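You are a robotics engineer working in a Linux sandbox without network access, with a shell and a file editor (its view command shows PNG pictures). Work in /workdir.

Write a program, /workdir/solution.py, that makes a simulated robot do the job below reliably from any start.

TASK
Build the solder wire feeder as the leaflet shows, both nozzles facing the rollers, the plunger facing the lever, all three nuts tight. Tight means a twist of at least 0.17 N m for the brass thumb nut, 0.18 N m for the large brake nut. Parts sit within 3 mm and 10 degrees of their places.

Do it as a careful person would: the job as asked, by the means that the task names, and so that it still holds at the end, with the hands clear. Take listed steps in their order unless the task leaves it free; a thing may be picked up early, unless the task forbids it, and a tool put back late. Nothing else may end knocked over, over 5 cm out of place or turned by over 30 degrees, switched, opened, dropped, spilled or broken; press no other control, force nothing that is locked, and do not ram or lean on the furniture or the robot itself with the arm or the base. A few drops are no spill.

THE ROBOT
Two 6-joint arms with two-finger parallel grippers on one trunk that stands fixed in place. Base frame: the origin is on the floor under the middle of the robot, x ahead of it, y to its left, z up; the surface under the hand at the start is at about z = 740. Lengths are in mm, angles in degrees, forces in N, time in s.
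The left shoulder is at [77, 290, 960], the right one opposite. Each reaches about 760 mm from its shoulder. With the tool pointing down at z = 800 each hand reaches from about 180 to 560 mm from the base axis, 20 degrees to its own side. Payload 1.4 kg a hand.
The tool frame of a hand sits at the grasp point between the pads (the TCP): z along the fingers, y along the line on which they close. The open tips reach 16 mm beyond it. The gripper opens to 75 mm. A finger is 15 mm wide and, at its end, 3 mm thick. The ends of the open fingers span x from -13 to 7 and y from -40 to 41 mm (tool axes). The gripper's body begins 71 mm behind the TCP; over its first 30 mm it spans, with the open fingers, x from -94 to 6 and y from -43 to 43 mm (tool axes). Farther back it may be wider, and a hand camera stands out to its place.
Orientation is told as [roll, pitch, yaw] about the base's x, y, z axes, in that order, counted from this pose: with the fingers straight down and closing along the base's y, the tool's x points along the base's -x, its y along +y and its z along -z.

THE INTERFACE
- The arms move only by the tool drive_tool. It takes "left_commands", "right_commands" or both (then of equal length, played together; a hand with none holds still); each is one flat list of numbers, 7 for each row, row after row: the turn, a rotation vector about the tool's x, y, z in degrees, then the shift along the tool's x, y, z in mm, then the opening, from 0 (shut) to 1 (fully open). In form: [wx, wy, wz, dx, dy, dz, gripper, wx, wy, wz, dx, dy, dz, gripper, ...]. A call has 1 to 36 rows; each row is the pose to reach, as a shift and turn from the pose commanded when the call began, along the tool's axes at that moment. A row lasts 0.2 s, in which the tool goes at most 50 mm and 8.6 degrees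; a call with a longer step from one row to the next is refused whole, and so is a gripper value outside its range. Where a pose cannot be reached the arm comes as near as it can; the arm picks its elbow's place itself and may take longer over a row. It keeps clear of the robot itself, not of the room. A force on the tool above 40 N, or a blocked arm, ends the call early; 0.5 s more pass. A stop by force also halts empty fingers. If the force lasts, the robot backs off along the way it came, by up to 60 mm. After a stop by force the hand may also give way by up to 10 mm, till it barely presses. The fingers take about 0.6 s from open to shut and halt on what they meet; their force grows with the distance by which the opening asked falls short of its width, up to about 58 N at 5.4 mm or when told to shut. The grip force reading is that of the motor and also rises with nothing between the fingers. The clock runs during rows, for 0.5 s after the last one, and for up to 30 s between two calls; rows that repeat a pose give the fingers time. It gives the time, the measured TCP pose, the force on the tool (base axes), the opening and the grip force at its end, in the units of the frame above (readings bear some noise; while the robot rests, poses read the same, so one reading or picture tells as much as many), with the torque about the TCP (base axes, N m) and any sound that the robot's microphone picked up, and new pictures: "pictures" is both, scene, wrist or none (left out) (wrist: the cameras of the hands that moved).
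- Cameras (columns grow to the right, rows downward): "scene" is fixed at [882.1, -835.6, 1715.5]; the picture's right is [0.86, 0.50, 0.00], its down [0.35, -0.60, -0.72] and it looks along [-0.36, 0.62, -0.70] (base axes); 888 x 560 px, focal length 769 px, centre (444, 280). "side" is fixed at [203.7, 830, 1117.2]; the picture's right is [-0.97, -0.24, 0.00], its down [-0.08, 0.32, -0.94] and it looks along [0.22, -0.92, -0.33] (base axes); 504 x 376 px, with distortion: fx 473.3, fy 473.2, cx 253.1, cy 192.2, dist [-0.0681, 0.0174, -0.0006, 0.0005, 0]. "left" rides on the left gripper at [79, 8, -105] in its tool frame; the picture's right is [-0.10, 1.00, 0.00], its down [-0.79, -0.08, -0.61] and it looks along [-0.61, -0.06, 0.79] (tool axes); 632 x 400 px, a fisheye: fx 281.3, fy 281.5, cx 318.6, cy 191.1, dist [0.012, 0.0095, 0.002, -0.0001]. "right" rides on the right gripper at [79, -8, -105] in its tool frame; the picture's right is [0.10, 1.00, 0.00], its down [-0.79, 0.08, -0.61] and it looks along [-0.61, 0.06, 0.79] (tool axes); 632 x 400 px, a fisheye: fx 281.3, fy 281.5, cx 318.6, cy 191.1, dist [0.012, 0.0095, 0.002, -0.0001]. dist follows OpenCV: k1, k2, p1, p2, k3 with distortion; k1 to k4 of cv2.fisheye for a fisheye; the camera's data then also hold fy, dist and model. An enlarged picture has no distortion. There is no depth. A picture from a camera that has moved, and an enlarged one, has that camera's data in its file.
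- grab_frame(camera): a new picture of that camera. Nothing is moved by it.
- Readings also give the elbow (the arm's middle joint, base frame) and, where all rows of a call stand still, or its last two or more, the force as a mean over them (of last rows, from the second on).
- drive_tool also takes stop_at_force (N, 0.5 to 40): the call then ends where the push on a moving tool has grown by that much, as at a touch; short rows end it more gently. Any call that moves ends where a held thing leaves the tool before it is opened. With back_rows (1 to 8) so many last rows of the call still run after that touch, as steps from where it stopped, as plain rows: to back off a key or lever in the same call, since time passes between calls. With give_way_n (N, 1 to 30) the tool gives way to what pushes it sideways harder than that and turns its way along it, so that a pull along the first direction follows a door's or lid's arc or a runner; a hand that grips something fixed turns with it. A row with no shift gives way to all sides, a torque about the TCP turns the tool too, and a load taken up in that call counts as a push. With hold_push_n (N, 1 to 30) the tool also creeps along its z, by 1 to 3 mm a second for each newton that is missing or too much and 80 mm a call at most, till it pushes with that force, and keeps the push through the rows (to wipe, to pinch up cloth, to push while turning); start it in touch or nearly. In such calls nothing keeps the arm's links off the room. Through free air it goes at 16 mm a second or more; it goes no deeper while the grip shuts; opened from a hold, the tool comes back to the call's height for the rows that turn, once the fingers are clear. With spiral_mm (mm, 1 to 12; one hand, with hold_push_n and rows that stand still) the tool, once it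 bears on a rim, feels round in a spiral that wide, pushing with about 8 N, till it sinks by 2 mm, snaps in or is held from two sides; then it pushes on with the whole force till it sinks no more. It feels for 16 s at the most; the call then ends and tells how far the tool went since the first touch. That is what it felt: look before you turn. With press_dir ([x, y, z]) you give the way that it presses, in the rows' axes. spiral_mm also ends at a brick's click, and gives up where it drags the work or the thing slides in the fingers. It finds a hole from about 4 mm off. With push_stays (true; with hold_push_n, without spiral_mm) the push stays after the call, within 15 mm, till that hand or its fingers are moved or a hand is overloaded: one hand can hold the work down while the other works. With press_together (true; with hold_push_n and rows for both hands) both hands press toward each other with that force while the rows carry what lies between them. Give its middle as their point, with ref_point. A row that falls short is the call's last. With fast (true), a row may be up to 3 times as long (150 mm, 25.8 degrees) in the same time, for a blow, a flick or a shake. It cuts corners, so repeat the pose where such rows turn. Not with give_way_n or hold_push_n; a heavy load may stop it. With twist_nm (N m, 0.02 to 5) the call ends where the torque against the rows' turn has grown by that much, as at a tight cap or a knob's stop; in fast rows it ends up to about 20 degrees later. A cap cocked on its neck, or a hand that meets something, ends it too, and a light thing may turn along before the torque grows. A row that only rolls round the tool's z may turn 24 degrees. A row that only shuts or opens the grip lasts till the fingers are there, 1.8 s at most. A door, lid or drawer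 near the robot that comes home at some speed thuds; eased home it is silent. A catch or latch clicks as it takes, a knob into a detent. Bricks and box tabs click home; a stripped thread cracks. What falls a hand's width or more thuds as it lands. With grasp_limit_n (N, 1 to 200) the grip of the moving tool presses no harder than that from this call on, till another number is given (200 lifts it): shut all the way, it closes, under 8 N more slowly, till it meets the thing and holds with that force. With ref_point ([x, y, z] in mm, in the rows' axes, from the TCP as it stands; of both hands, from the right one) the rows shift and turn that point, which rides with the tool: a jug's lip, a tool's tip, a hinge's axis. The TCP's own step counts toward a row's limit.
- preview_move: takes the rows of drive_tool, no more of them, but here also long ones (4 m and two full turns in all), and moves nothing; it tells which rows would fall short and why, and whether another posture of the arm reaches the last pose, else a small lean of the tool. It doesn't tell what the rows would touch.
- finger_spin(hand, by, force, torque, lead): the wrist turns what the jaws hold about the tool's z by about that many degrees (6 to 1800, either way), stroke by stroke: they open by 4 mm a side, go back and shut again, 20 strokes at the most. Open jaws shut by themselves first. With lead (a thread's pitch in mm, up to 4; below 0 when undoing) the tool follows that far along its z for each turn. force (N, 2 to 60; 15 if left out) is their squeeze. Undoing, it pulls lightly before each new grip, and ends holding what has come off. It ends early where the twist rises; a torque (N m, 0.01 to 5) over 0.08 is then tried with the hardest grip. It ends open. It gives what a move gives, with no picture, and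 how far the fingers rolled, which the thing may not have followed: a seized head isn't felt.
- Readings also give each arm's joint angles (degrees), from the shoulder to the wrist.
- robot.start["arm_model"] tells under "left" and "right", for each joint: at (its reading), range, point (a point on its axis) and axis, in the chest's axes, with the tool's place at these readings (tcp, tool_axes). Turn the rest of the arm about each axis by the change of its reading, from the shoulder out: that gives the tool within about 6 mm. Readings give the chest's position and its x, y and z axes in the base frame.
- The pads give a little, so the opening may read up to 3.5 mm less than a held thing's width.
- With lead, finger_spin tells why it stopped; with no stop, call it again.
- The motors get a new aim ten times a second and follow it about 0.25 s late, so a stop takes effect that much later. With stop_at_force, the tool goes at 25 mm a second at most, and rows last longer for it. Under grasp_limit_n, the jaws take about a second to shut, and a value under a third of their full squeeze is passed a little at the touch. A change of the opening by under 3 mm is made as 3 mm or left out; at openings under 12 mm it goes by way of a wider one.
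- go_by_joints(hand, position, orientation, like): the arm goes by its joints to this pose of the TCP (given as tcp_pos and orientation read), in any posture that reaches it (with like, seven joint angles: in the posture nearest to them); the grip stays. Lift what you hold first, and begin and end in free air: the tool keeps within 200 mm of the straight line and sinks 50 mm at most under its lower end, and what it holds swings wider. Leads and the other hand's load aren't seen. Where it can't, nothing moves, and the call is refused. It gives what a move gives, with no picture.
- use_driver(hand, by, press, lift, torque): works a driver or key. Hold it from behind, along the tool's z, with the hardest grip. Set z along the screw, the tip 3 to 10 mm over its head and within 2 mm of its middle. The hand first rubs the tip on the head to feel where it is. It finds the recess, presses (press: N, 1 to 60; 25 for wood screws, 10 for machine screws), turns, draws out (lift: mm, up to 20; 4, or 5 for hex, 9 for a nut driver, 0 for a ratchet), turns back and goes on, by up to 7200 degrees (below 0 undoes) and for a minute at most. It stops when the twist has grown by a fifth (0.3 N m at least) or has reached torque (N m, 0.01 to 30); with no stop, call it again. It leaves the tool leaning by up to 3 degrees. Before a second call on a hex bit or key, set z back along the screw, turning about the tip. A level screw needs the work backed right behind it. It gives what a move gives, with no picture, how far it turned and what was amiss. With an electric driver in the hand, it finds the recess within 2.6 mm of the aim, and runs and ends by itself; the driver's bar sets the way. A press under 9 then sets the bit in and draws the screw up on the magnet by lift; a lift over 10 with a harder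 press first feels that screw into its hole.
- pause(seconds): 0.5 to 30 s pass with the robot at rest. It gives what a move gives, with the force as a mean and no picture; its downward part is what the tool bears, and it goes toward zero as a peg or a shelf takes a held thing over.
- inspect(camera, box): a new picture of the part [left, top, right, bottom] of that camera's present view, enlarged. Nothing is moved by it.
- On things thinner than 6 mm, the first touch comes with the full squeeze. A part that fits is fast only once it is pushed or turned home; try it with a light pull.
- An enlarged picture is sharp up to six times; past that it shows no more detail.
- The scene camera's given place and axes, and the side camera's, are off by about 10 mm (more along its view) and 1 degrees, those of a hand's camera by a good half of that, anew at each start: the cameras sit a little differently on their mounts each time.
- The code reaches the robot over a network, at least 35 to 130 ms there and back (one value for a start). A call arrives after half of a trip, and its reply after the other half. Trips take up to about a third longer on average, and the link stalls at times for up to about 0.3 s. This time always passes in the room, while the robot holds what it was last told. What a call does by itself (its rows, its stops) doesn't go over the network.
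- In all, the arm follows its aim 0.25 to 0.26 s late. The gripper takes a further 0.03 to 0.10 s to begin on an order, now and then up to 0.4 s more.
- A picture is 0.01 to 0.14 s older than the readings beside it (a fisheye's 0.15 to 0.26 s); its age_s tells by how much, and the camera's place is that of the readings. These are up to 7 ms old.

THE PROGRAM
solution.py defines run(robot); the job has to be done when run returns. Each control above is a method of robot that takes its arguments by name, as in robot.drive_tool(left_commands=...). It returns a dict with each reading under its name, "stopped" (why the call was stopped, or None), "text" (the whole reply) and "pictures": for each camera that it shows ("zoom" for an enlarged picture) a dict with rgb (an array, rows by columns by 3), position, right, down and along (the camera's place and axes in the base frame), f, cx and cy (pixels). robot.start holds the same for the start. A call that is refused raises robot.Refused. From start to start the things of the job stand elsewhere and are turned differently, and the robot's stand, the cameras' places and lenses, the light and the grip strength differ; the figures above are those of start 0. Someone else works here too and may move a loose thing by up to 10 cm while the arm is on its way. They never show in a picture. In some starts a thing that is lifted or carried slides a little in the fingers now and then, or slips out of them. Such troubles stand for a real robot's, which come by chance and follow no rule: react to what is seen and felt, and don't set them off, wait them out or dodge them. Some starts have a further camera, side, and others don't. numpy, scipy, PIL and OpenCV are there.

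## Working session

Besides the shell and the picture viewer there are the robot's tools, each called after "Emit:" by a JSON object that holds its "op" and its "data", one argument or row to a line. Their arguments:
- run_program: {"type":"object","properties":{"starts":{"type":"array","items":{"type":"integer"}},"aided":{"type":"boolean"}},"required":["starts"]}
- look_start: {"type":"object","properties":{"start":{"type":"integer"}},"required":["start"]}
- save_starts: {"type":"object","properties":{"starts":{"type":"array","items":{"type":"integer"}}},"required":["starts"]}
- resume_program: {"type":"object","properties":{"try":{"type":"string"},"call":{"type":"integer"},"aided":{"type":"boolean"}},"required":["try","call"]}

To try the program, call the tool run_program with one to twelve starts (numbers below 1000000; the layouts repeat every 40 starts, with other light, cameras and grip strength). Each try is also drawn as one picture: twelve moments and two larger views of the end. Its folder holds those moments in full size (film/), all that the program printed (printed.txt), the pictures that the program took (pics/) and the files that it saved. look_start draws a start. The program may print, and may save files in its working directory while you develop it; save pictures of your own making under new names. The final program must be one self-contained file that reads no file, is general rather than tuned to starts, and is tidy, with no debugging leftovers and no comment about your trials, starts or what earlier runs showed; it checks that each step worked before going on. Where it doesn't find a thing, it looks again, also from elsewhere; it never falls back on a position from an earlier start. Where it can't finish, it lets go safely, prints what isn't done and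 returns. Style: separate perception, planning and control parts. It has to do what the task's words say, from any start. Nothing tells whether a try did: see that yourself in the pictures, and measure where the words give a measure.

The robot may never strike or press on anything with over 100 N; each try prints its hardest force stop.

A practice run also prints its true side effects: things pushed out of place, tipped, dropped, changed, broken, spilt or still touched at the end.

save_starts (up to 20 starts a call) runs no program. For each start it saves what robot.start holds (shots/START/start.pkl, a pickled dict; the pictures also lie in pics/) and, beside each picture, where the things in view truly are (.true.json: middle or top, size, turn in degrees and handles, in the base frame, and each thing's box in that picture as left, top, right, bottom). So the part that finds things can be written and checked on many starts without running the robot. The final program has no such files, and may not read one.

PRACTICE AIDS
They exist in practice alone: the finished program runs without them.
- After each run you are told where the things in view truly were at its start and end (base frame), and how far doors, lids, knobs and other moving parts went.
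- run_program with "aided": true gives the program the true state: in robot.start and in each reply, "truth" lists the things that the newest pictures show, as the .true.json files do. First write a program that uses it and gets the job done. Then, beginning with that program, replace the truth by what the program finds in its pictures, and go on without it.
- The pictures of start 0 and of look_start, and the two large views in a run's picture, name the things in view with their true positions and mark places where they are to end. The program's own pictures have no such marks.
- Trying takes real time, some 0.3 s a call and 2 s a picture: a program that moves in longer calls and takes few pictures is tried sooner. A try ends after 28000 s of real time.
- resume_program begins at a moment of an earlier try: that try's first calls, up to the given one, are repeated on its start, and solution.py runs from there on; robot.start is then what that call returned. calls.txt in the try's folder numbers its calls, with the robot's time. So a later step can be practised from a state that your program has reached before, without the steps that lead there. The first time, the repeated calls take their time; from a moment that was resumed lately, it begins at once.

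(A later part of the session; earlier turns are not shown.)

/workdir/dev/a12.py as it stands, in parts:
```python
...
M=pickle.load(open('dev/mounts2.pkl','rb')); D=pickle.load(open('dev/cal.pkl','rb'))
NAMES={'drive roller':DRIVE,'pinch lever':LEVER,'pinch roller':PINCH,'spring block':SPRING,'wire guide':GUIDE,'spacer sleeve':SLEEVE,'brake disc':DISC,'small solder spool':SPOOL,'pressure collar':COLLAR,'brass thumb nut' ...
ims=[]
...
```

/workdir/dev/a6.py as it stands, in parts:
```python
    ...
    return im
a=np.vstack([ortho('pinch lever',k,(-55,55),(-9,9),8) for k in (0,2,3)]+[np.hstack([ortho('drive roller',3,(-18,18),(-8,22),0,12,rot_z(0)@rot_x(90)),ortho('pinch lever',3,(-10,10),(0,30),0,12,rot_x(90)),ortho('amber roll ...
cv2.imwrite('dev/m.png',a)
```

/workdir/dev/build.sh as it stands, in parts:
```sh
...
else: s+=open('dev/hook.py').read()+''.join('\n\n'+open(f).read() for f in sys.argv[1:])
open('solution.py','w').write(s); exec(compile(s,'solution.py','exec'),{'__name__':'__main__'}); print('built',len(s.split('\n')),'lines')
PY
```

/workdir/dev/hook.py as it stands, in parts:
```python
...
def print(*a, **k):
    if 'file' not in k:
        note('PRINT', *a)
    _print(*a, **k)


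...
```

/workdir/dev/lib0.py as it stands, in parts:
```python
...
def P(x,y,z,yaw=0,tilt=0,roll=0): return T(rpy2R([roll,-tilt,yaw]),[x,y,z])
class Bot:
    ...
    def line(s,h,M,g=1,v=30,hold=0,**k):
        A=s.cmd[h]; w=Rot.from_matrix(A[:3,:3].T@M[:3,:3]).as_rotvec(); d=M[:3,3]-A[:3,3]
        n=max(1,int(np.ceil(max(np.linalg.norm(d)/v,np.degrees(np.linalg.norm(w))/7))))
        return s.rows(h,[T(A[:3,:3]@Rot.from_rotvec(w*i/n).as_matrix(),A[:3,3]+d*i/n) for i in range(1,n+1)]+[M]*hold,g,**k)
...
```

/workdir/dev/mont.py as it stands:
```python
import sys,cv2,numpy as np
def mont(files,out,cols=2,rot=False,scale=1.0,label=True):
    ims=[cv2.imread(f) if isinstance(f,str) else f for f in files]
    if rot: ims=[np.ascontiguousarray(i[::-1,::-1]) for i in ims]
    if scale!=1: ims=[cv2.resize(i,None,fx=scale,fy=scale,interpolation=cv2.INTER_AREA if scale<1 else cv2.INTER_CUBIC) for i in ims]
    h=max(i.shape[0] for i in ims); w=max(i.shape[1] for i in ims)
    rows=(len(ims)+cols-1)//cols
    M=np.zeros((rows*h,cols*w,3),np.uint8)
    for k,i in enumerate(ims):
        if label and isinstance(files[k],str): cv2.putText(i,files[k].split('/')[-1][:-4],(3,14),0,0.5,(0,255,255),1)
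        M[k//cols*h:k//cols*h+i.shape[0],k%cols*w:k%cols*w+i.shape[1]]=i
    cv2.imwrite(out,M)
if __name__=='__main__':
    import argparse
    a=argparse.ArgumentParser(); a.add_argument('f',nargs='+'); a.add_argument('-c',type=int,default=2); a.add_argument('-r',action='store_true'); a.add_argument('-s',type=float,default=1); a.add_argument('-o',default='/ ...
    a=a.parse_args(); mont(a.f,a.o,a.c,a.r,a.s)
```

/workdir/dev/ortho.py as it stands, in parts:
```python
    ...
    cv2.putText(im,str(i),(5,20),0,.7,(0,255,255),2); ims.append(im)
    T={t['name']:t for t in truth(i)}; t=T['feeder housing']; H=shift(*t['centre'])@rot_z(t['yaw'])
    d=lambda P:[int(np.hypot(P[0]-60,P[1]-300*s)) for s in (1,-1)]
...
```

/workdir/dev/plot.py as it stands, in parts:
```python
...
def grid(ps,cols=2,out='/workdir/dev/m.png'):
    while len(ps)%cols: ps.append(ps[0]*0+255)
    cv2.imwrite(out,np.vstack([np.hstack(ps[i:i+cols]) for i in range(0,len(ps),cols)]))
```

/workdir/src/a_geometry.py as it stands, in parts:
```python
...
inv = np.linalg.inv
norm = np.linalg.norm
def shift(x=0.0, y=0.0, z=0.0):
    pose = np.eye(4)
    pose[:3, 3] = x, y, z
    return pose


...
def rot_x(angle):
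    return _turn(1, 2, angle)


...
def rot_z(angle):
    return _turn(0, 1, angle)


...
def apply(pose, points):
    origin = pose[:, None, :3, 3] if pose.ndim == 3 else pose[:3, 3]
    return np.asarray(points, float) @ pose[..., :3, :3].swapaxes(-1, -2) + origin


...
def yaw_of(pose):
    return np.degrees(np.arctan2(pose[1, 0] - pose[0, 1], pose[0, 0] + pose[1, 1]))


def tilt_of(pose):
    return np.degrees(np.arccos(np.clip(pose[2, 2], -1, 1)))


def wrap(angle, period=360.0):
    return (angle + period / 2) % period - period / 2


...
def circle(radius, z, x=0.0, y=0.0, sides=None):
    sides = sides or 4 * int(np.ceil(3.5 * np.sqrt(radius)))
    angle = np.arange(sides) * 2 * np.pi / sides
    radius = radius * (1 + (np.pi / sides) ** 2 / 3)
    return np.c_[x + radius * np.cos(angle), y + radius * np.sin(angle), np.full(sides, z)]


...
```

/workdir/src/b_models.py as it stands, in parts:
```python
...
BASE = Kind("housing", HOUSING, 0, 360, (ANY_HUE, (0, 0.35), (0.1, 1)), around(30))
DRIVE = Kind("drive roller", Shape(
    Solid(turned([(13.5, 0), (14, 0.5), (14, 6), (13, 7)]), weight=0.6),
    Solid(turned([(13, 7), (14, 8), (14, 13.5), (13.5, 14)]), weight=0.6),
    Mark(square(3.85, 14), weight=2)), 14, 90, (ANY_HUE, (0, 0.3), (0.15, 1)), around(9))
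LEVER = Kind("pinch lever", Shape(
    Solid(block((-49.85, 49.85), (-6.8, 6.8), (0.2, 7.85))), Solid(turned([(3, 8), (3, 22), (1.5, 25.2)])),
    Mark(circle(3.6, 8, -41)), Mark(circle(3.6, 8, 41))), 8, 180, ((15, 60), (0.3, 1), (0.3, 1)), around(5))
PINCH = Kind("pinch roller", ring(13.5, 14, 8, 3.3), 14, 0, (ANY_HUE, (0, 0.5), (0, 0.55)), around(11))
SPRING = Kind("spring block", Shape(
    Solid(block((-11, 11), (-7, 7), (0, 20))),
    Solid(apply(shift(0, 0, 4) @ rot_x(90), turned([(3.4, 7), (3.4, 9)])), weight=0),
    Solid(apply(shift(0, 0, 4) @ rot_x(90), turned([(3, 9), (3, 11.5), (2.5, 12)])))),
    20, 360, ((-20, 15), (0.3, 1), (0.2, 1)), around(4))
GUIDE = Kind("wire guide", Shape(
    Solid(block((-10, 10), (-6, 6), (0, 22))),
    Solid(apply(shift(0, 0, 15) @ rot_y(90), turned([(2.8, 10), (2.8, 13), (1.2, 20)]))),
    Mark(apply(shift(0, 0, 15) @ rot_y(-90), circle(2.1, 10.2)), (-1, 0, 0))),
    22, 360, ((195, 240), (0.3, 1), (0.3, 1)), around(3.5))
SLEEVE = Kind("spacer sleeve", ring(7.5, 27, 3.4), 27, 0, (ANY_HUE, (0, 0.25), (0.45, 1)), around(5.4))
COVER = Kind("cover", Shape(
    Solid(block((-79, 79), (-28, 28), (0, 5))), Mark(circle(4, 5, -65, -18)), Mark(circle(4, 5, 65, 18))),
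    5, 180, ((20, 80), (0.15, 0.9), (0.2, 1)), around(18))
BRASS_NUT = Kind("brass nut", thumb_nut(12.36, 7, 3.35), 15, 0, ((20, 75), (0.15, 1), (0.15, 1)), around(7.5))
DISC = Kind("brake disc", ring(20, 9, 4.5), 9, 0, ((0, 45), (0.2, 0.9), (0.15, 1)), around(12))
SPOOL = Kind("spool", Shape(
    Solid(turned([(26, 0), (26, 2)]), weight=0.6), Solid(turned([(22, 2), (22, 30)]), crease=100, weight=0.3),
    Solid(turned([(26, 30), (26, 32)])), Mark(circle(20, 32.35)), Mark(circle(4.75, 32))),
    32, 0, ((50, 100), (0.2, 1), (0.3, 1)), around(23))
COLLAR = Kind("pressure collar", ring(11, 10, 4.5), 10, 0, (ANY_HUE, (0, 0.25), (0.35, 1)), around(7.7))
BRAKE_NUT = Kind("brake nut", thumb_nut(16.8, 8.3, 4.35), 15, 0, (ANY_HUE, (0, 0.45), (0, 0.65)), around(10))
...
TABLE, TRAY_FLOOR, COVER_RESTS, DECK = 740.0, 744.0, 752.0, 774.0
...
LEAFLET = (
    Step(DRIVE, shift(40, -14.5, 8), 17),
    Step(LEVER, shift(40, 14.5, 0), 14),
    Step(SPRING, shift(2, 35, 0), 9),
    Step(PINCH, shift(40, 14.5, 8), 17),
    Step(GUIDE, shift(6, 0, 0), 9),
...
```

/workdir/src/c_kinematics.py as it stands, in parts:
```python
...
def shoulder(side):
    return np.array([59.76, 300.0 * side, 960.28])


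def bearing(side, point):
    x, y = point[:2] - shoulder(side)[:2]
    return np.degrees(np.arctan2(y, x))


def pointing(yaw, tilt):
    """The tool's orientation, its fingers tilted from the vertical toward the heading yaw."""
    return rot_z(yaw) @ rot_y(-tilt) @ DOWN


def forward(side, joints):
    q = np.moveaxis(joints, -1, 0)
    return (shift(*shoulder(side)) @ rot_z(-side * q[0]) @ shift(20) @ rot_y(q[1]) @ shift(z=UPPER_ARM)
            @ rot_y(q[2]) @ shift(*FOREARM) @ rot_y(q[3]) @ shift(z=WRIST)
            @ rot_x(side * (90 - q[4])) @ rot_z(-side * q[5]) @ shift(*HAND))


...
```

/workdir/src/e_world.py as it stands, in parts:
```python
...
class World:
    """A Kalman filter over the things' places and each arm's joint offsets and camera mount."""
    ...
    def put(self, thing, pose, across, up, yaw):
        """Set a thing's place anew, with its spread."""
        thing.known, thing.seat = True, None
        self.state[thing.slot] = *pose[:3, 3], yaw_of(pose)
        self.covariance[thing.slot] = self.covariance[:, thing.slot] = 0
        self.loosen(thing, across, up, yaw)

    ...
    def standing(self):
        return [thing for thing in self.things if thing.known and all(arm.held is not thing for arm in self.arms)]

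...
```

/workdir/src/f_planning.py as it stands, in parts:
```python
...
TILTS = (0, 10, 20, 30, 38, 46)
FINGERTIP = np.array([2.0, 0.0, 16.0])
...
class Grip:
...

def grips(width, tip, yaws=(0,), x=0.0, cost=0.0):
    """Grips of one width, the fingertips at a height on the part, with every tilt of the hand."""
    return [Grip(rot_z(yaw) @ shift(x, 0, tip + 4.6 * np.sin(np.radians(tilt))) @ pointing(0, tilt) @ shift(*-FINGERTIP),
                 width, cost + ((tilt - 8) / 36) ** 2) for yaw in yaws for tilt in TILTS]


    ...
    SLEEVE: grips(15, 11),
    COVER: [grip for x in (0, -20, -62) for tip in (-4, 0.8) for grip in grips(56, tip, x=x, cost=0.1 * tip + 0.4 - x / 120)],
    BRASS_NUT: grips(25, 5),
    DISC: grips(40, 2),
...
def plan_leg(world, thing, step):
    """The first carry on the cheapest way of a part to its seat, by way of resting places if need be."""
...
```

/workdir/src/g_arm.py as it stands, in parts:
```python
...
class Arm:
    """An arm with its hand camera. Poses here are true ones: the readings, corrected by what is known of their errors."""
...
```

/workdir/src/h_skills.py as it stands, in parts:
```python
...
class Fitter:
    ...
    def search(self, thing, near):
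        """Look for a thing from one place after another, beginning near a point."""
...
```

```bash
cd /workdir; d=$(ls -d runs/* | tail -1); echo $d; grep -v "fit#" $d/log.txt | cut -c1-200
```

```text
runs/020_start0
[444 0s 2r] left w25 tilt10 tip[0. 0. 6.] final=True cost3.30 to[396. -10. 806.] q[ 8. 65. 52. 53. 88. -1.]->[41. 47. 72. 51. 88. -0.]
[447 556s 17r] pick 0 [ 0.8  -5.55 23.84 -0.21 -0.14 -0.43]
[449 558s 21r] pick 1 [ 1.53 -0.61 -0.61  0.77  0.18 -0.02]
[451 560s 25r] pick 2 [-4.45  1.53 -1.48 -0.63 -0.55  0.12]
[453 561s 28r] pick 3 [ 2.33  1.35  3.23  0.02  0.25 -0.09]
[455 563s 32r] pick 4 [ 0.43 -1.49 -1.1   0.06 -0.16  0.18]
[457 566s 38r] closed 23.30 [ 5.8 -0.7  0.1]
[459 568s 44r] grasp [ 0.32  0.    2.41  0.13 -0.15  0.01]
[462 574s 63r] seen [-3.38 -1.91 16.75 -0.07 -0.21  0.  ]
[463 575s 67r]  hover [-0.44  0.55 10.12  0.19  0.38  0.56]
[464 577s 71r]  hover [ 0.13  1.02 11.93  0.05  0.27  0.28]
[465 578s 73r]  hover [-0.17 -0.79 12.22 -0.15  0.27 -0.15]
[466 579s 77r] plunge [ 0.34  1.11  7.57 -0.12 -0.13 -0.3 ] [-0.3  1.1  9.6]
[469 580s 85r] seen [ 1.55 -0.43 12.3  -0.23 -0.01  0.  ]
[470 582s 88r]  hover [-1.04  0.34 11.96 -0.08 -0.06 -0.17]
[471 583s 91r]  hover [ 1.14 -1.97  9.62 -0.05 -0.02  0.15]
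[472 584s 95r]  hover [-0.05  2.96 10.18  0.34 -0.12 -0.01]
[473 586s 98r] plunge [-0.16  1.78  7.55  0.31  0.19 -0.  ] [ 0.9 -1.   8.6]
[476 587s 107r] seen [-0.1  -1.03 14.01 -0.18  0.23  0.  ]
[477 589s 109r]  hover [-0.41 -0.35 11.73 -0.12  0.22 -0.06]
[478 590s 114r] plunge [-0.15  0.4   5.43 -0.11  0.14 -0.08] [ 5.2 -2.7  7.7]
[479 592s 125r] turn 0 8 None [-0.2   0.77  5.45] 43.75 [-2.5  2.7  1.2] [-0.03  0.06  0.11] 23.30
[482 594s 132r] nut at [ 0.43  0.11  6.27 -0.13 -0.02  0.03] [367.64 -17.9 ] 157.36
[483 596s 134r] back [0.39 0.34 6.53] 0.44 37.40
[484 598s 137r] shut 24.40 10.20 [ 0.01 -0.01  0.3 ]
[485 603s 155r] turn 1 14 None [0.7  0.63 7.11] 207.31 [ 4.7 -3.8 -0.2] [-0.04  0.03  0.22] 24.10
[488 604s 163r] nut at [ 0.09 -0.27  5.32  0.02 -0.16  0.16] [367.7 -17.9] 157.38
[489 609s 168r] back [ 0.13 -0.56  5.93] 0.10 37.00
[490 610s 172r] shut 23.70 14.40 [ 0.06 -0.04 -0.19]
[491 614s 188r] turn 2 20 None [-0.09  0.65  6.9 ] 206.18 [ 4.3 -1.5 -0.8] [-0.04  0.05  0.12] 23.70
[494 616s 195r] nut at [ 0.04 -0.36  4.88  0.02 -0.1   0.41] [367.64 -17.99] 157.29
[495 619s 200r] back [-3.31  1.11  6.37] 0.21 36.60
[496 621s 205r] shut 23.70 15.90 [ 0.07 -0.07 -0.16]
[497 630s 239r] turn 3 8 None [ 2.16 -0.64  6.33] 207.69 [ 3.9 -1.   2.3] [-0.02  0.04  0.12] 23.70
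[500 631s 245r] nut at [ 0.07 -0.19  4.22  0.08 -0.09  0.13] [367.7  -17.97] 157.27
[501 638s 252r] back [-3.62  1.11  5.95] -0.30 36.60
[502 640s 257r] shut 23.70 15.60 [ 0.05 -0.05 -0.11]
[503 646s 278r] turn 4 14 None [ 3.45 -1.29  5.61] 207.27 [ 4.1 -3.   3.5] [-0.09  0.07  0.12] 23.70
[506 647s 284r] nut at [ 0.1  -0.26  3.68 -0.   -0.07 -0.02] [367.58 -18.05] 157.19
[507 652s 288r] back [0.53 0.72 3.03] 0.19 36.60
[508 653s 291r] shut 24.10 11.60 [ 0.03 -0.03  0.08]
[509 657s 307r] turn 5 20 None [-0.08  0.61  3.5 ] 206.01 [ 4.4 -2.4  0.8] [-0.09  0.09  0.11] 24.10
[511 661s 312r] back [-4.26  1.82  2.75] 0.07 37.00
[512 663s 316r] shut 23.70 15.00 [ 0.06 -0.06 -0.19]
[513 674s 357r] turn 6 8 None [ 2.9  -1.72  2.62] 208.83 [ 2.2 -0.4  0.3] [-0.02  0.03  0.05] 23.70
[515 681s 365r] back [-2.75  0.41  2.82] -0.17 36.60
[516 682s 369r] shut 23.70 15.40 [ 0.05 -0.05  0.07]
[517 688s 391r] turn 7 14 None [ 2.54 -0.95  3.2 ] 207.19 [ 4.7 -1.3  3.2] [0.   0.03 0.17] 23.70
[519 693s 396r] back [-0.9   0.96  2.26] 0.24 36.60
[520 695s 402r] shut 24.10 11.20 [ 0.04 -0.03 -0.09]
[521 698s 417r] turn 8 20 None [ 1.91 -0.49  2.62] 205.84 [-4.   4.3  0.2] [ 0.    0.02 -0.25] 24.10
[523 702s 423r] back [-4.94  0.68  0.7 ] 0.13 37.00
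[524 704s 427r] shut 23.70 15.10 [ 0.08 -0.07 -0.16]
[525 714s 471r] turn 9 8 None [ 2.97 -1.28  2.04] 208.58 [-2.1  5.6 -0.4] [-0.02  0.02 -0.27] 23.70
[527 722s 479r] back [-2.51 -0.32  0.69] -0.34 36.60
[528 723s 483r] shut 24.10 10.70 [ 0.05 -0.06 -0.12]
[529 729s 509r] turn 10 14 None [ 1.85 -0.59  3.06] 207.34 [ 3.2 -1.1 -3.4] [0.01 0.02 0.13] 24.10
[531 734s 516r] back [0.2  0.75 3.02] 0.29 37.00
[532 736s 520r] shut 23.70 14.60 [ 0.01 -0.02  0.22]
[533 738s 526r]   TEXT drive_tool stopped in row 4 (left hand): the torque grew by the amount asked; the commanded pose is now the measured one
[533 738s 526r] turn 11 20 stopped in row 4 (left hand): the torque grew by the amount asked; the commanded pose is now the measured one [0.56 0.45 3.36] 44.07 [-1.1  2.3  1.3] [ 0.09 -0.1   0.2 ] 24.
[536 738s 533r] nut at [ 0.26  0.12  0.18 -0.04  0.    0.06] [367.58 -18.14] 157.22
[537 741s 535r] back [2.38 4.56 3.01] -2.90 37.00
[538 742s 539r] shut 24.10 13.90 [ 0.02 -0.02 -0.05]
[538 742s 539r] ===== down checkpoint 538
[540 744s 547r] tighten 12 2 0.15 [-0.14  0.14  0.12] [-4.6  4.3  0.4] 24.10 14.10
[541 746s 551r] tighten 12 4 2.14 [-0.11  0.11  0.17] [-4.9  4.1 -0.4] 24.10 13.80
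[542 747s 554r] tighten 12 6 4.45 [-0.05  0.06 -0.22] [ 3.2 -2.5  3.7] 24.10 13.50
[543 748s 558r] tighten 12 8 6.23 [-0.07  0.08  0.07] [-2.3  2.5  0.3] 24.10 12.80
[544 749s 562r] tighten 12 10 8.55 [-0.08  0.08  0.14] [-3.6  3.7 -0.7] 24.10 12.30
[545 750s 565r] tighten 12 12 10.41 [-0.06  0.07 -0.21] [ 2.9 -2.1  3.6] 23.70 11.80
[546 752s 569r] tighten 12 14 11.83 [-0.17  0.16  0.18] [-6.   5.2 -0.5] 24.10 12.40
[547 753s 575r] tighten 12 16 13.75 [-0.16  0.17 -0.34] [ 3.2 -2.6  3.7] 24.10 12.10
[548 754s 580r] tighten 12 18 15.35 [-0.21  0.21  0.05] [-3.9  4.3 -0.3] 24.10 12.30
[550 756s 588r] tighten 20 20 17.25 [-0.25  0.25 -0.39] [ 2.1 -2.5  3.7] 23.70 17.10
[551 757s 592r] tighten 20 22 19.48 [-0.22  0.23 -0.23] [ 0.4 -0.1  3.7] 23.70 17.40
[552 759s 597r] tighten 20 24 21.82 [-0.18  0.18  0.11] [-4.8  4.7 -0.8] 24.10 17.80
[553 760s 600r] tighten 20 26 23.84 [-0.2   0.19  0.04] [-3.4  4.1  0.6] 24.10 17.80
[554 761s 604r] tighten 20 28 25.55 [-0.15  0.16 -0.29] [ 2.4 -2.1  1. ] 24.10 18.00
[555 762s 608r] tighten 20 30 27.87 [-0.16  0.17 -0.34] [ 3.8 -2.4  3.1] 24.10 18.50
[556 764s 612r] tighten 20 32 29.59 [-0.2   0.21 -0.02] [-3.8  2.4  0.9] 24.10 18.70
[557 765s 617r] tighten 20 34 31.82 [-0.13  0.14 -0.31] [ 4.1 -2.4  2.1] 24.10 18.60
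[558 766s 621r] tighten 20 36 33.88 [-0.13  0.14 -0.35] [ 3.  -4.   2.2] 24.10 18.30
[560 768s 629r] tighten 30 38 35.35 [-0.19  0.21 -0.32] [ 3.1 -1.7  2.6] 24.10 28.20
[561 770s 632r] tighten 30 40 37.42 [-0.19  0.2   0.03] [-4.   3.5  0.1] 23.70 27.60
[562 771s 636r] tighten 30 42 39.81 [-0.11  0.13  0.09] [-3.9  3.2  0. ] 23.70 27.00
[563 772s 641r] tighten 30 44 42.07 [-0.14  0.16 -0.07] [-1.8  1.1  0.8] 23.70 26.70
[564 773s 645r] tighten 30 46 43.66 [-0.15  0.17  0.06] [-4.2  3.6  0.5] 23.70 26.20
[565 775s 650r] tighten 30 48 45.53 [-0.19  0.21 -0.3 ] [ 2.8 -1.6  0.8] 23.70 25.40
[566 776s 655r] tighten 30 50 47.34 [-0.23  0.24 -0.38] [ 3.9 -2.3  3.3] 23.70 25.60
[567 777s 660r] tighten 30 52 48.82 [-0.24  0.26 -0.01] [-5.1  4.   0.7] 23.30 25.70
[568 778s 664r] tighten 30 54 50.62 [-0.31  0.33 -0.14] [-2.1  3.6  0.2] 23.70 25.70
[570 781s 674r] tighten 60 56 52.31 [-0.31  0.34 -0.43] [ 4.5 -1.9  3.3] 23.30 56.50
[571 782s 678r] tighten 60 58 54.36 [-0.36  0.41 -0.52] [ 4.5 -3.   3.8] 23.30 56.10
[572 783s 682r] tighten 60 60 56.14 [-0.42  0.46 -0.58] [ 4.1 -3.   5.7] 23.30 56.30
[573 784s 686r] tighten 60 62 58.03 [-0.43  0.46 -0.52] [ 3.5 -1.7  3.4] 23.30 57.10
[574 786s 691r] tighten 60 64 59.66 [-0.46  0.5  -0.63] [ 3.7 -3.5  4.4] 23.30 56.90
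[575 787s 694r] tighten 60 66 61.35 [-0.47  0.52 -0.6 ] [ 2.  -2.9  3.4] 23.30 56.80
[576 788s 698r] tighten 60 68 63.36 [-0.47  0.52 -0.55] [ 2.3 -1.7  1.8] 23.30 56.60
[577 789s 703r] tighten 60 70 65.25 [-0.55  0.59 -0.56] [-0.1 -0.1  3. ] 23.30 56.70
[578 790s 708r] tighten 60 72 66.84 [-0.6   0.59 -0.6 ] [ 2.5 -0.1  2.7] 23.30 56.60
[581 791s 715r] nut at [ 1.51 -0.11  1.28 -0.02 -0.08  0.11] [367.59 -18.08] 157.32
[581 791s 715r] END
```

```bash
cd /workdir/dev; cat > a.py <<'EOF'
from common import *
def jt(side,q,F,M):
    T=forward(side,q); J=[]
    for e in np.eye(6):
        U=forward(side,q+.01*e); J.append(np.r_[(U-T)[:3,3]/1000,Rotation.from_matrix(U[:3,:3]@T[:3,:3].T).as_rotvec()]/np.radians(.01))
    return -np.array(J)@np.r_[F,M]
ps=[]
out=pickle.load(open('/workdir/runs/017_start1/out.pkl','rb'))
tau=np.array([jt(-1,o[5],o[6],o[7]) for o in out]); lag=np.array([o[4]-o[5] for o in out]); dq=np.array([o[5]-o[3] for o in out]); want=np.array([o[8] for o in out])
def sc(x,y,t):
    im=np.full((300,300,3),255,np.uint8); sx=np.percentile(abs(x),97)*1.2; sy=np.percentile(abs(y),97)*1.2
    cv2.line(im,(150,0),(150,300),(200,200,200)); cv2.line(im,(0,150),(300,150),(200,200,200))
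    for a,b in zip(x,y): cv2.circle(im,(int(150+150*a/sx),int(150-150*b/sy)),1,(200,0,0),-1)
    cv2.putText(im,f'{t} {sx:.2f} {sy:.2f}',(3,14),0,.45,(0,0,0)); return im
for j in range(5): ps.append(sc(lag[:,j],tau[:,j],f'j{j} lag/tau'))
for j in range(5): ps.append(sc(np.clip(dq[:,j],-1,1),tau[:,j],f'j{j} dq/tau'))
for j in range(5): ps.append(sc(np.clip(dq[:,j],-1,1),lag[:,j],f'j{j} dq/lag'))
for j in range(5): ps.append(sc(np.clip(want[:,j],-1.5,1.5),np.clip(dq[:,j],-1.5,1.5),f'j{j} want/dq'))
grid(ps,5)
EOF
python3 a.py
```

```text
(no output)
```

View /workdir/dev/m.png

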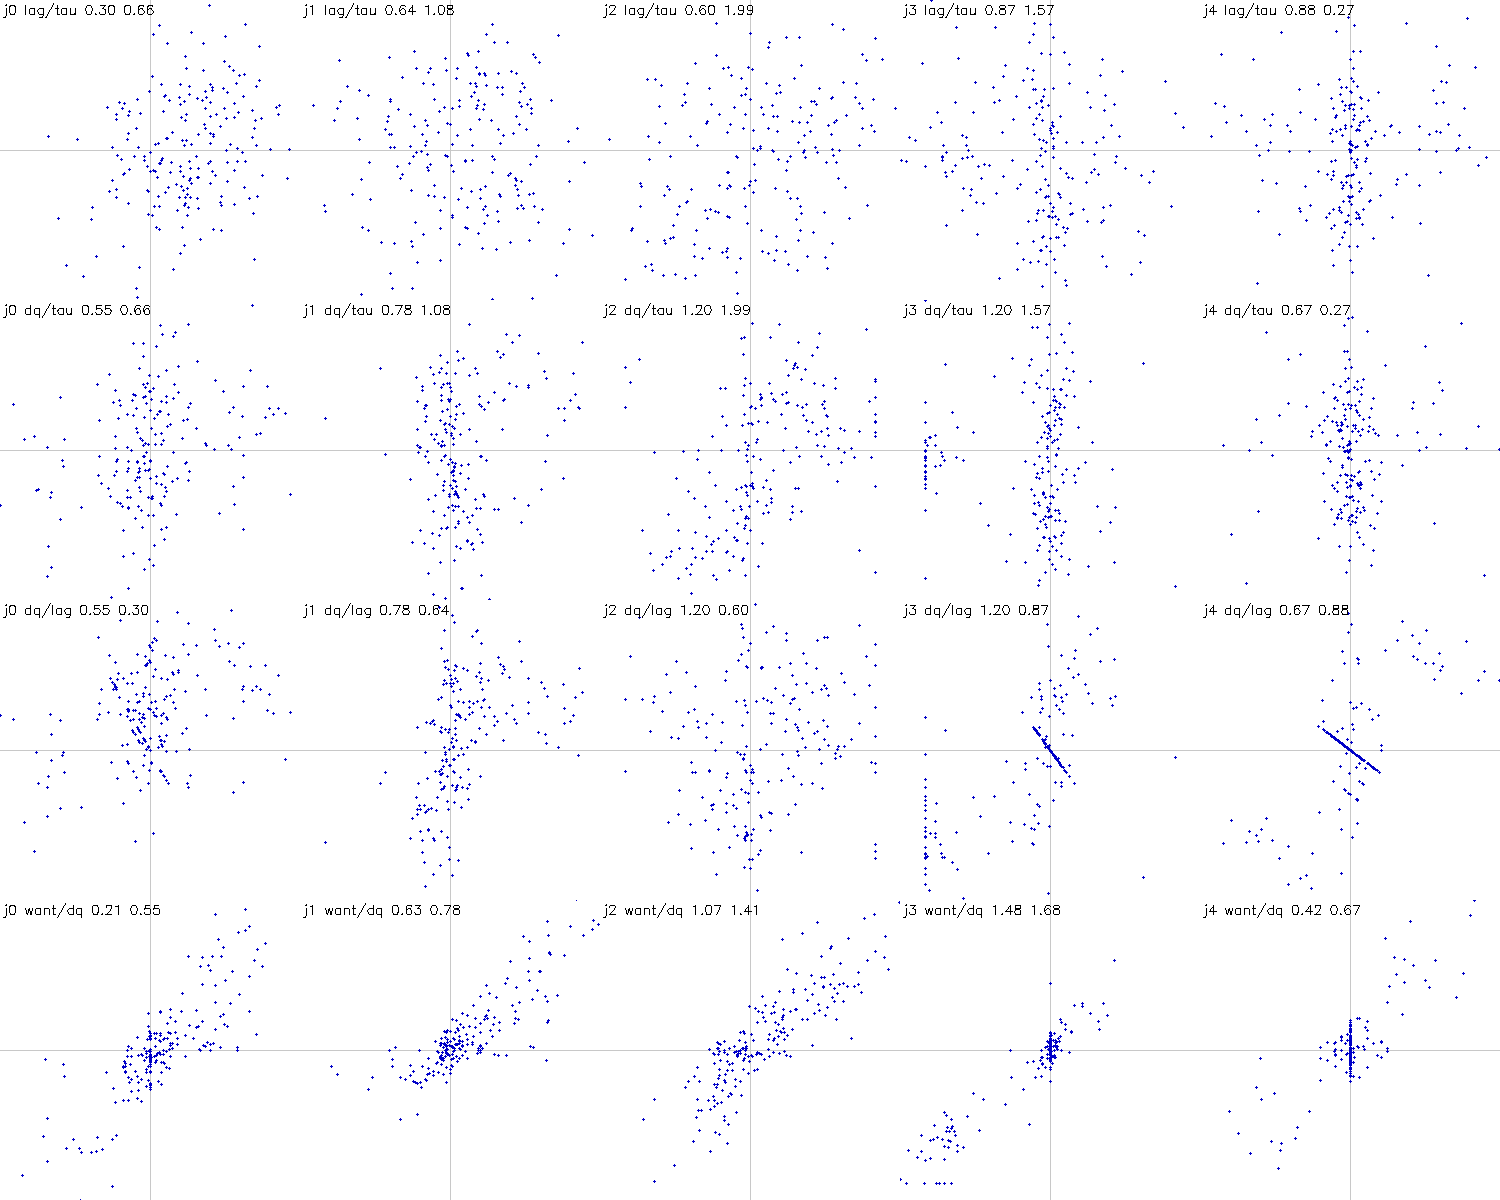

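```bash
cd /workdir
cd dev; cat > plan40.py <<'EOF'
from common import *
import json,types
NAMES={'feeder housing':BASE,'drive roller':DRIVE,'pinch lever':LEVER,'pinch roller':PINCH,'spring block':SPRING,'wire guide':GUIDE,'spacer sleeve':SLEEVE,'amber roller cover':COVER,'brake disc':DISC,'small solder spool':SPOOL,'pressure collar':COLLAR,'brass thumb nut':BRASS_NUT,'large brake nut':BRAKE_NUT}
def truth(i):
    T={}
    for f in glob.glob(f'/workdir/shots/{i}/pics/*.true.json'):
        d=json.load(open(f))
        for t in (d if isinstance(d,list) else d['things']): T[(t['name'],tuple(t['centre']))]=t
    return list(T.values())
def setup(i):
    robot=types.SimpleNamespace(start=pickle.load(open(f'/workdir/shots/{i}/start.pkl','rb')))
    arms=[Arm(robot,'left'),Arm(robot,'right')]; w=World(arms)
    for t in truth(i):
        k=NAMES.get(t['name'])
        if k is None: continue
        th=next(x for x in w.things if x.kind is k and not x.known); P=k.shape.points; c=(P.min(0)+P.max(0))/2
        pose=shift(*t['centre'])@rot_z(t['yaw'])@shift(*-c); pose[2,3]={BASE:DECK,COVER:COVER_RESTS}.get(k,TRAY_FLOOR)
        w.put(th,pose,1,1,1)
        if k is COVER: w.cover_rests=pose
    return w
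if __name__=='__main__':
    print({t['name'] for i in range(40) for t in truth(i)})
    d=pickle.load(open('/workdir/runs/014_start0/ck66.pkl','rb')); w=setup(0); w.state[:]=d['state']
    for tr,k in zip(w.trays,(DISC,DRIVE)):
        print(w.state[tr.slot],[(p.kind.name,apply(inv(w.pose(tr)),w.pose(p)[:3,3]).round()) for p in w.parts if norm(w.pose(p)[:3,3]-w.pose(tr)[:3,3])<150])
    for i in range(40):
        w=setup(i); c=[p for p in w.parts if p.kind is COVER][0]; P=w.pose(c)
        print(i,sum(p.known for p in w.parts),'H',w.state[w.housing.slot][[0,1,3]].round(),'C',w.state[c.slot][[0,1,3]].round(),[ (round(norm(P[:2,3]-shoulder(s)[:2])),round(wrap(yaw_of(P)-bearing(s,P[:3,3]),180))) for s in (1,-1)], 'far',max(min(round(norm(w.pose(p)[:2,3]-shoulder(s)[:2])) for s in (1,-1)) for p in w.parts if p.known and p is not c))
EOF
python3 plan40.py
```

```text
{'pressure collar', 'pinch lever', 'small solder spool', 'pinch roller', 'amber roller cover', 'drive roller', 'wire guide', 'brass thumb nut', 'brake disc', 'large brake nut', 'feeder housing', 'spring block', 'spacer sleeve'}
[506.87 276.95 739.96  98.69] [('brass nut', array([-64., -43.,   4.])), ('brass nut', array([ -5., -43.,   5.])), ('brake disc', array([ 9., 56.,  3.])), ('spool', array([ 78., -44.,   4.])), ('pressure collar', array([-61.,  55.,   4.])), ('brake nut', array([78., 57.,  5.]))]
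[ 394.64 -332.56  740.     98.45] [('drive roller', array([80., 59.,  4.])), ('pinch lever', array([ 45., -57.,   4.])), ('spring block', array([-71., -58.,   3.])), ('pinch roller', array([20., 59.,  4.])), ('wire guide', array([5., 0., 4.])), ('wire guide', array([76.,  0.,  3.])), ('spacer sleeve', array([-84.,  59.,   4.])), ('spacer sleeve', array([-39.,  59.,   4.]))]
0 15 H [373. -12. 158.] C [564. -52. -94.] [(615, -59), (562, 60)] far 508
1 15 H [343.  85. 169.] C [ 595.   35. -113.] [(597, -87), (631, 35)] far 559
2 15 H [506. -28.  67.] C [671. -69. -85.] [(714, -54), (653, 74)] far 567
3 15 H [451.  15. 109.] C [625. -51. -92.] [(665, -60), (618, 64)] far 576
4 15 H [430. 104. -85.] C [543.  98. -87.] [(524, -64), (626, 54)] far 507
5 15 H [389. -88. -92.] C [ 544. -148.  -92.] [(660, -49), (508, 71)] far 431
6 15 H [338.   5.  17.] C [ 594. -102. -109.] [(669, -72), (570, 51)] far 553
7 15 H [494.  27.  24.] C [ 689.   94. -100.] [(662, -82), (742, 48)] far 611
8 15 H [410.  -8. -30.] C [ 660.   -4. -102.] [(673, -75), (669, 52)] far 623
9 15 H [320. -23. -44.] C [556. -98. -90.] [(636, -51), (536, 68)] far 550
10 15 H [ 296.  114. -174.] C [568.  89. -99.] [(550, -76), (640, 44)] far 441
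11 15 H [381.  26. -38.] C [ 593.  141. -122.] [(556, 75), (692, 18)] far 502
12 15 H [373. -50. 177.] C [556.  74. -84.] [(545, -60), (621, 59)] far 411
13 15 H [334. -68.  26.] C [ 581. -175.  -98.] [(705, -56), (536, 69)] far 407
14 15 H [358. -58. 124.] C [ 564. -126.  -96.] [(660, -56), (533, 65)] far 555
15 15 H [372.  17. -31.] C [563. -45. -80.] [(610, -46), (564, 73)] far 408
16 15 H [447. -33. 147.] C [663. -12. -83.] [(679, -56), (668, 71)] far 567
17 15 H [474.  30. -74.] C [637.   2. -78.] [(650, -51), (651, 74)] far 631
18 15 H [419. 123. 143.] C [605.  58. -85.] [(597, -61), (652, 62)] far 516
19 15 H [362.  40.  58.] C [594.  97. -78.] [(572, -57), (666, 65)] far 464
20 15 H [425.  -8. 146.] C [617. -69. -96.] [(668, -62), (603, 61)] far 612
21 15 H [460.  55. 163.] C [675.  95. -88.] [(648, -70), (731, 59)] far 498
22 15 H [ 433.   69. -172.] C [656. -76. -73.] [(705, -41), (637, 86)] far 538
23 15 H [ 441. -126.   51.] C [ 638. -103.  -85.] [(705, -50), (611, 76)] far 603
24 15 H [418. -49. 160.] C [605. -92. -85.] [(672, -49), (584, 74)] far 478
25 15 H [ 391.  -11. -134.] C [569. -47. -90.] [(616, -56), (569, 64)] far 445
26 15 H [396.  -3.   4.] C [622. -24. -82.] [(649, -52), (626, 72)] far 544
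27 15 H [405. 103.  96.] C [582.  57. -90.] [(576, -65), (633, 56)] far 549
28 15 H [440. -89. -94.] C [ 606.   -8. -108.] [(627, -79), (619, 44)] far 642
29 15 H [451. -85.  99.] C [575. -69. -82.] [(634, -46), (565, 74)] far 544
30 15 H [372. -64. -72.] C [ 513. -103.  -86.] [(606, -44), (494, 71)] far 508
31 15 H [318.  33.  25.] C [575.  14. -97.] [(589, -68), (603, 52)] far 494
32 15 H [433. -83. 180.] C [ 622. -107.  -90.] [(694, -54), (594, 71)] far 573
33 15 H [394.  52. -60.] C [ 580.   72. -104.] [(568, -80), (640, 40)] far 472
34 15 H [284. -65.  38.] C [ 526.  -83. -119.] [(603, -80), (514, 36)] far 477
35 15 H [ 429. -128.   26.] C [ 620. -154.  -95.] [(721, -56), (579, 70)] far 531
36 15 H [416. -97. -67.] C [ 576.  -50. -101.] [(624, -67), (574, 53)] far 542
37 15 H [ 339.  -87. -157.] C [540. -56. -80.] [(598, -43), (539, 73)] far 509
38 15 H [ 438. -154. -132.] C [650. -98. -79.] [(712, -45), (624, 82)] far 536
39 15 H [414. -94.   1.] C [606. -46. -80.] [(647, -48), (602, 75)] far 560
```

```bash
cd /workdir; grep -n -A14 "step 8" runs/014_start0/log.txt | cut -c1-200; ls runs/014_start0/fits | tail -3; ls runs/020_start0/film
```

```text
417:[422 510s 949r] ===== step 8 cover checkpoint 422
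418-[422 510s 949r] leg right w56 tilt30 tip[-20.   0.  -2.] final=True cost2.81 to[327.  -0. 801.] q[ 19.  70.  45.  50.  61. -64.]->[ 58.  32. 103.  37. 118.  79.]
419-[424 516s 955r]     fit#259 sight COVER s=0.92 n=436
420-[424 516s 955r] pick 0 [12.95  8.7  20.58  0.11 -0.21 -0.61]
421-[426 519s 959r]     fit#260 sight COVER s=0.90 n=384
422-[426 519s 959r] pick 1 [ 1.36 -0.9   0.36  0.15 -0.12 -0.18]
423-[428 521s 962r]     fit#261 sight COVER s=0.90 n=389
424-[428 521s 962r] pick 2 [ 0.92 -0.62  0.29  0.17  0.01  0.05]
425-[429 523s 964r] closed 54.80 [6.8 1.9 0.2]
426-[431 525s 969r]     fit#262 sight_held COVER s=0.88 n=330
427-[431 525s 969r] grasp [-0.25 -0.38  0.71  0.05 -0.03 -0.45]
428-[434 532s 978r]     fit#263 sight BASE s=0.78 n=231
429-[435 532s 980r]     fit#264 sight_held COVER s=0.88 n=335
430-[435 532s 980r] align 0 [-4.96  0.51  8.9  -0.22  0.76  0.62]
431-[437 535s 985r]     fit#265 sight BASE s=0.82 n=239
286.jpg
287.jpg
288.jpg
00_545s.png
01_574s.png
02_574s.png
03_604s.png
04_638s.png
05_674s.png
06_674s.png
07_714s.png
08_752s.png
09_791s.png
10_791s.png
11_792s.png
```

```bash
cd /workdir; python3 -c "
import cv2
a=cv2.imread('runs/020_start0/film/03_604s.png'); print(a.shape); h,w=a.shape[:2]
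cv2.imwrite('/tmp/c.png',cv2.resize(a[int(h*.3):int(h*.3)+int(w*.4),int(w*.35):int(w*.75)],(632,632),interpolation=cv2.INTER_CUBIC))"; python3 dev/mont.py runs/014_start0/fits/{259,263}.jpg /tmp/c.png -c 3 -s 0.9
```

```text
(400, 640, 3)
```

View /workdir/dev/m.png

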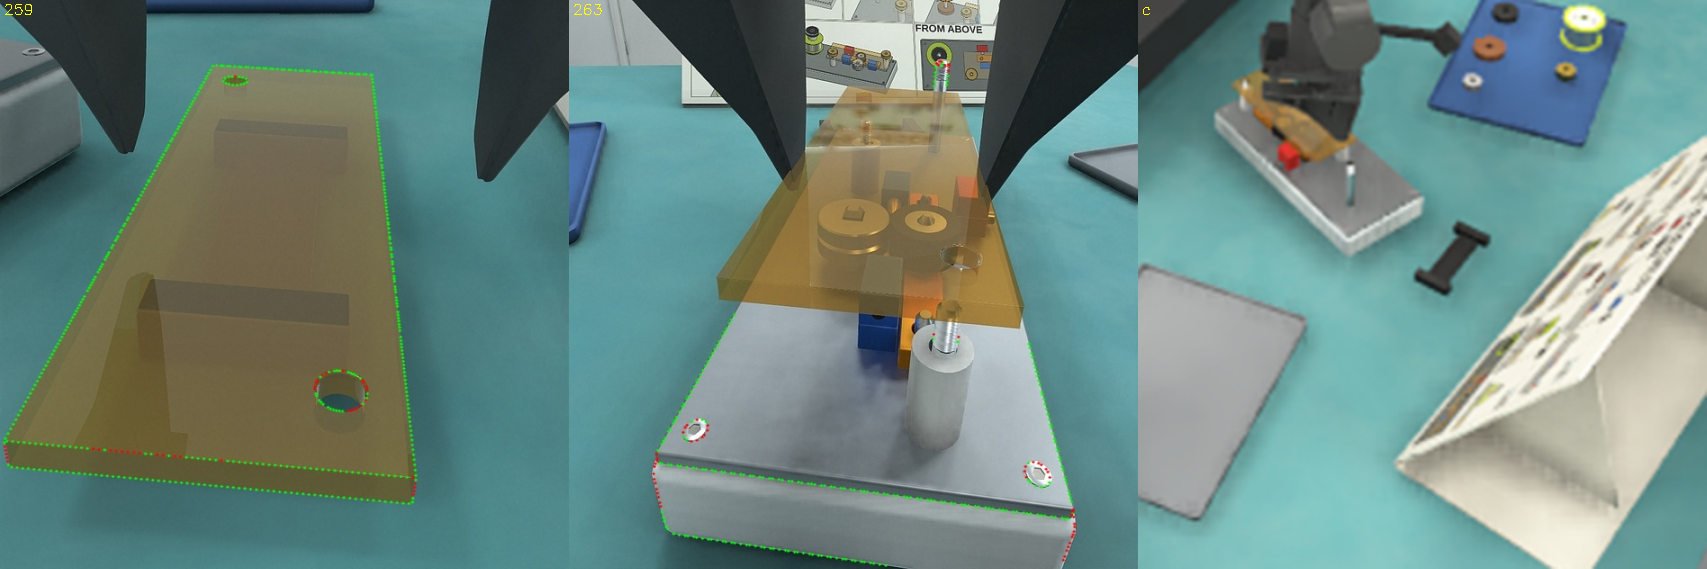

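```bash
cd /workdir; python3 - <<'EOF'
s=open('src/f_planning.py').read()
s=s.replace('''def grips(width, tip, yaws=(0,), x=0.0, cost=0.0):
    """Grips of one width, the fingertips at a height on the part, with every tilt of the hand."""
    return [Grip(rot_z(yaw) @ shift(x, 0, tip + 4.6 * np.sin(np.radians(tilt))) @ pointing(0, tilt) @ shift(*-FINGERTIP),
                 width, cost + ((tilt - 8) / 36) ** 2) for yaw in yaws for tilt in TILTS]
''','''def grips(width, tip, yaws=(0,), x=0.0, roll=0.0, cost=0.0, tilts=TILTS):
    """Grips of one width, the fingertips at a height on the part, with every tilt of the hand."""
    return [Grip(rot_z(yaw) @ shift(x, 0, tip + 4.6 * abs(np.sin(np.radians(tilt)))) @ rot_x(roll) @ pointing(0, tilt)
                 @ shift(*-FINGERTIP), width, cost + ((tilt - 8) / 36) ** 2) for yaw in yaws for tilt in tilts]
''')
s=s.replace('''    COVER: [grip for x in (0, -20, -62) for tip in (-4, 0.8) for grip in grips(56, tip, x=x, cost=0.1 * tip + 0.4 - x / 120)],
''','''    COVER: [grip for x in (0, -20, -66) for tip, roll, cost in ((-4, 0, 0), (0.8, 0, 0.5), (-4.6, 6, 0.3), (-4.6, -6, 0.3), (-4.6, 11, 0.9), (-4.6, -11, 0.9))
            for grip in grips(56, tip, x=x, roll=roll, cost=cost - x / 120, tilts=(-30, -15) + TILTS)],
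''')
open('src/f_planning.py','w').write(s)
s=open('dev/plan40.py').read()
s=s[:s.index("    return w\n")]+'''    for tr,k,off,dy in zip(w.trays,(DISC,DRIVE),((9,56),(80,59)),(180,180)):
        P=w.pose([p for p in w.parts if p.kind is k][0])@rot_z(dy)@shift(-off[0],-off[1],-4); w.put(tr,P,1,1,1)
    w.bare[:]=w.ground[...,0]>190
    for thing in w.standing():
        w.bare&=(np.abs(apply(inv(w.pose(thing)),w.ground)[...,:2])>thing.kind.shape.points[:,:2].max(0)).any(-1)
    return w
if __name__=='__main__':
    for i in map(int,sys.argv[1:]):
        w=setup(i); line=f'{i}:'; t0=time.time()
        for step in LEAFLET:
            th=[p for p in w.parts if p.kind is step.kind and p.seat is None][0]; s=''
            for n in range(4):
                leg=plan_leg(w,th,step)
                if leg is None: s+='NONE'; c=99; break
                if n==0: c=leg.cost
                g=leg.grip.tool; s+=f"{leg.arm.name[0]}{180-tilt_of(g):.0f}"+(f"/x{apply(g,FINGERTIP)[0]:.0f}/r{np.degrees(g[2,1]):.0f}" if th.kind is COVER else '')
                if leg.final: break
                s+='>'; w.put(th,leg.end,1,1,1)
            th.seat=step.seat
            if c>3.8+1.2*(step.pitch>0): line+=f' {step.kind.name.replace(" ","_")}[{s} {c:.1f}]'
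        print(line,f'({time.time()-t0:.0f}s)',flush=True)
'''
open('dev/plan40.py','w').write(s)
EOF
cd dev; export OMP_NUM_THREADS=1; python3 plan40.py $(seq 0 19) > /tmp/p1 & python3 plan40.py $(seq 20 39) > /tmp/p2; wait; cat /tmp/p1 /tmp/p2
```

```text
0: (1s)
1: (1s)
2: wire_guide[r10>r38 5.2] cover[NONE 99.0] brass_nut[l38 5.4] brake_nut[l38 5.2] (9s)
3: wire_guide[r10>l10 4.3] cover[r32/x-66/r-11 4.2] (6s)
4: wire_guide[r10>l10 4.2] (2s)
5: wire_guide[r10>l20 4.3] (2s)
6: wire_guide[r10>l10 4.3] (1s)
7: spring_block[r38>l10 5.0] wire_guide[r20>l30 4.8] cover[NONE 99.0] brass_nut[l38 5.2] (8s)
8: wire_guide[r20>l20 4.4] cover[r47/x-66/r-11 4.8] brass_nut[l38 5.2] (4s)
9: (1s)
10: wire_guide[l10>r20 4.3] (1s)
11: (1s)
12: wire_guide[r10>l20 4.3] (2s)
13: wire_guide[r10>l10 4.3] (1s)
14: (1s)
15: (1s)
16: wire_guide[r20>l20 4.4] cover[NONE 99.0] brake_nut[l10>r10 5.4] (6s)
17: wire_guide[r30>l10 4.6] cover[l46/x-66/r6 4.1] brass_nut[l38 5.7] (7s)
18: spring_block[r10>l10 4.4] wire_guide[r10>l20 4.3] wire_guide[r10>l10 4.3] (3s)
19: wire_guide[r10>l10 4.4] (1s)
20: spring_block[r38>l10 5.1] brake_nut[l38 5.2] (2s)
21: spring_block[r10>l10 4.3] wire_guide[r10>l20 4.3] cover[NONE 99.0] brake_nut[l38 5.2] (5s)
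22: wire_guide[r10>l20 4.3] cover[l47/x-66/r11 5.2] (4s)
23: wire_guide[r10>r10 4.5] cover[NONE 99.0] brass_nut[l30>r0 5.7] brake_nut[l10>r0 5.2] (8s)
24: wire_guide[r10>l20 4.3] (2s)
25: wire_guide[r10>l10 4.3] (1s)
26: wire_guide[r10>l20 4.4] cover[l46/x-66/r6 4.1] (3s)
27: spring_block[r20>l10 4.4] wire_guide[r10>l10 4.3] (2s)
28: wire_guide[r10>r10 4.7] brass_nut[l20>r0 5.4] (3s)
29: brass_nut[l38 5.4] brake_nut[l10>r0 5.3] (2s)
30: brass_nut[r46 5.2] (1s)
31: wire_guide[r10>l10 4.3] (1s)
32: wire_guide[r10>l20 4.4] brake_nut[l10>r20 5.8] (3s)
33: (1s)
34: wire_guide[r10>l10 4.4] (1s)
35: wire_guide[r10>r10 4.5] (2s)
36: (1s)
37: wire_guide[r10>l10 4.4] (2s)
38: wire_guide[r10>r10 4.6] cover[NONE 99.0] (4s)
39: wire_guide[r10>r10 4.5] (3s)
```

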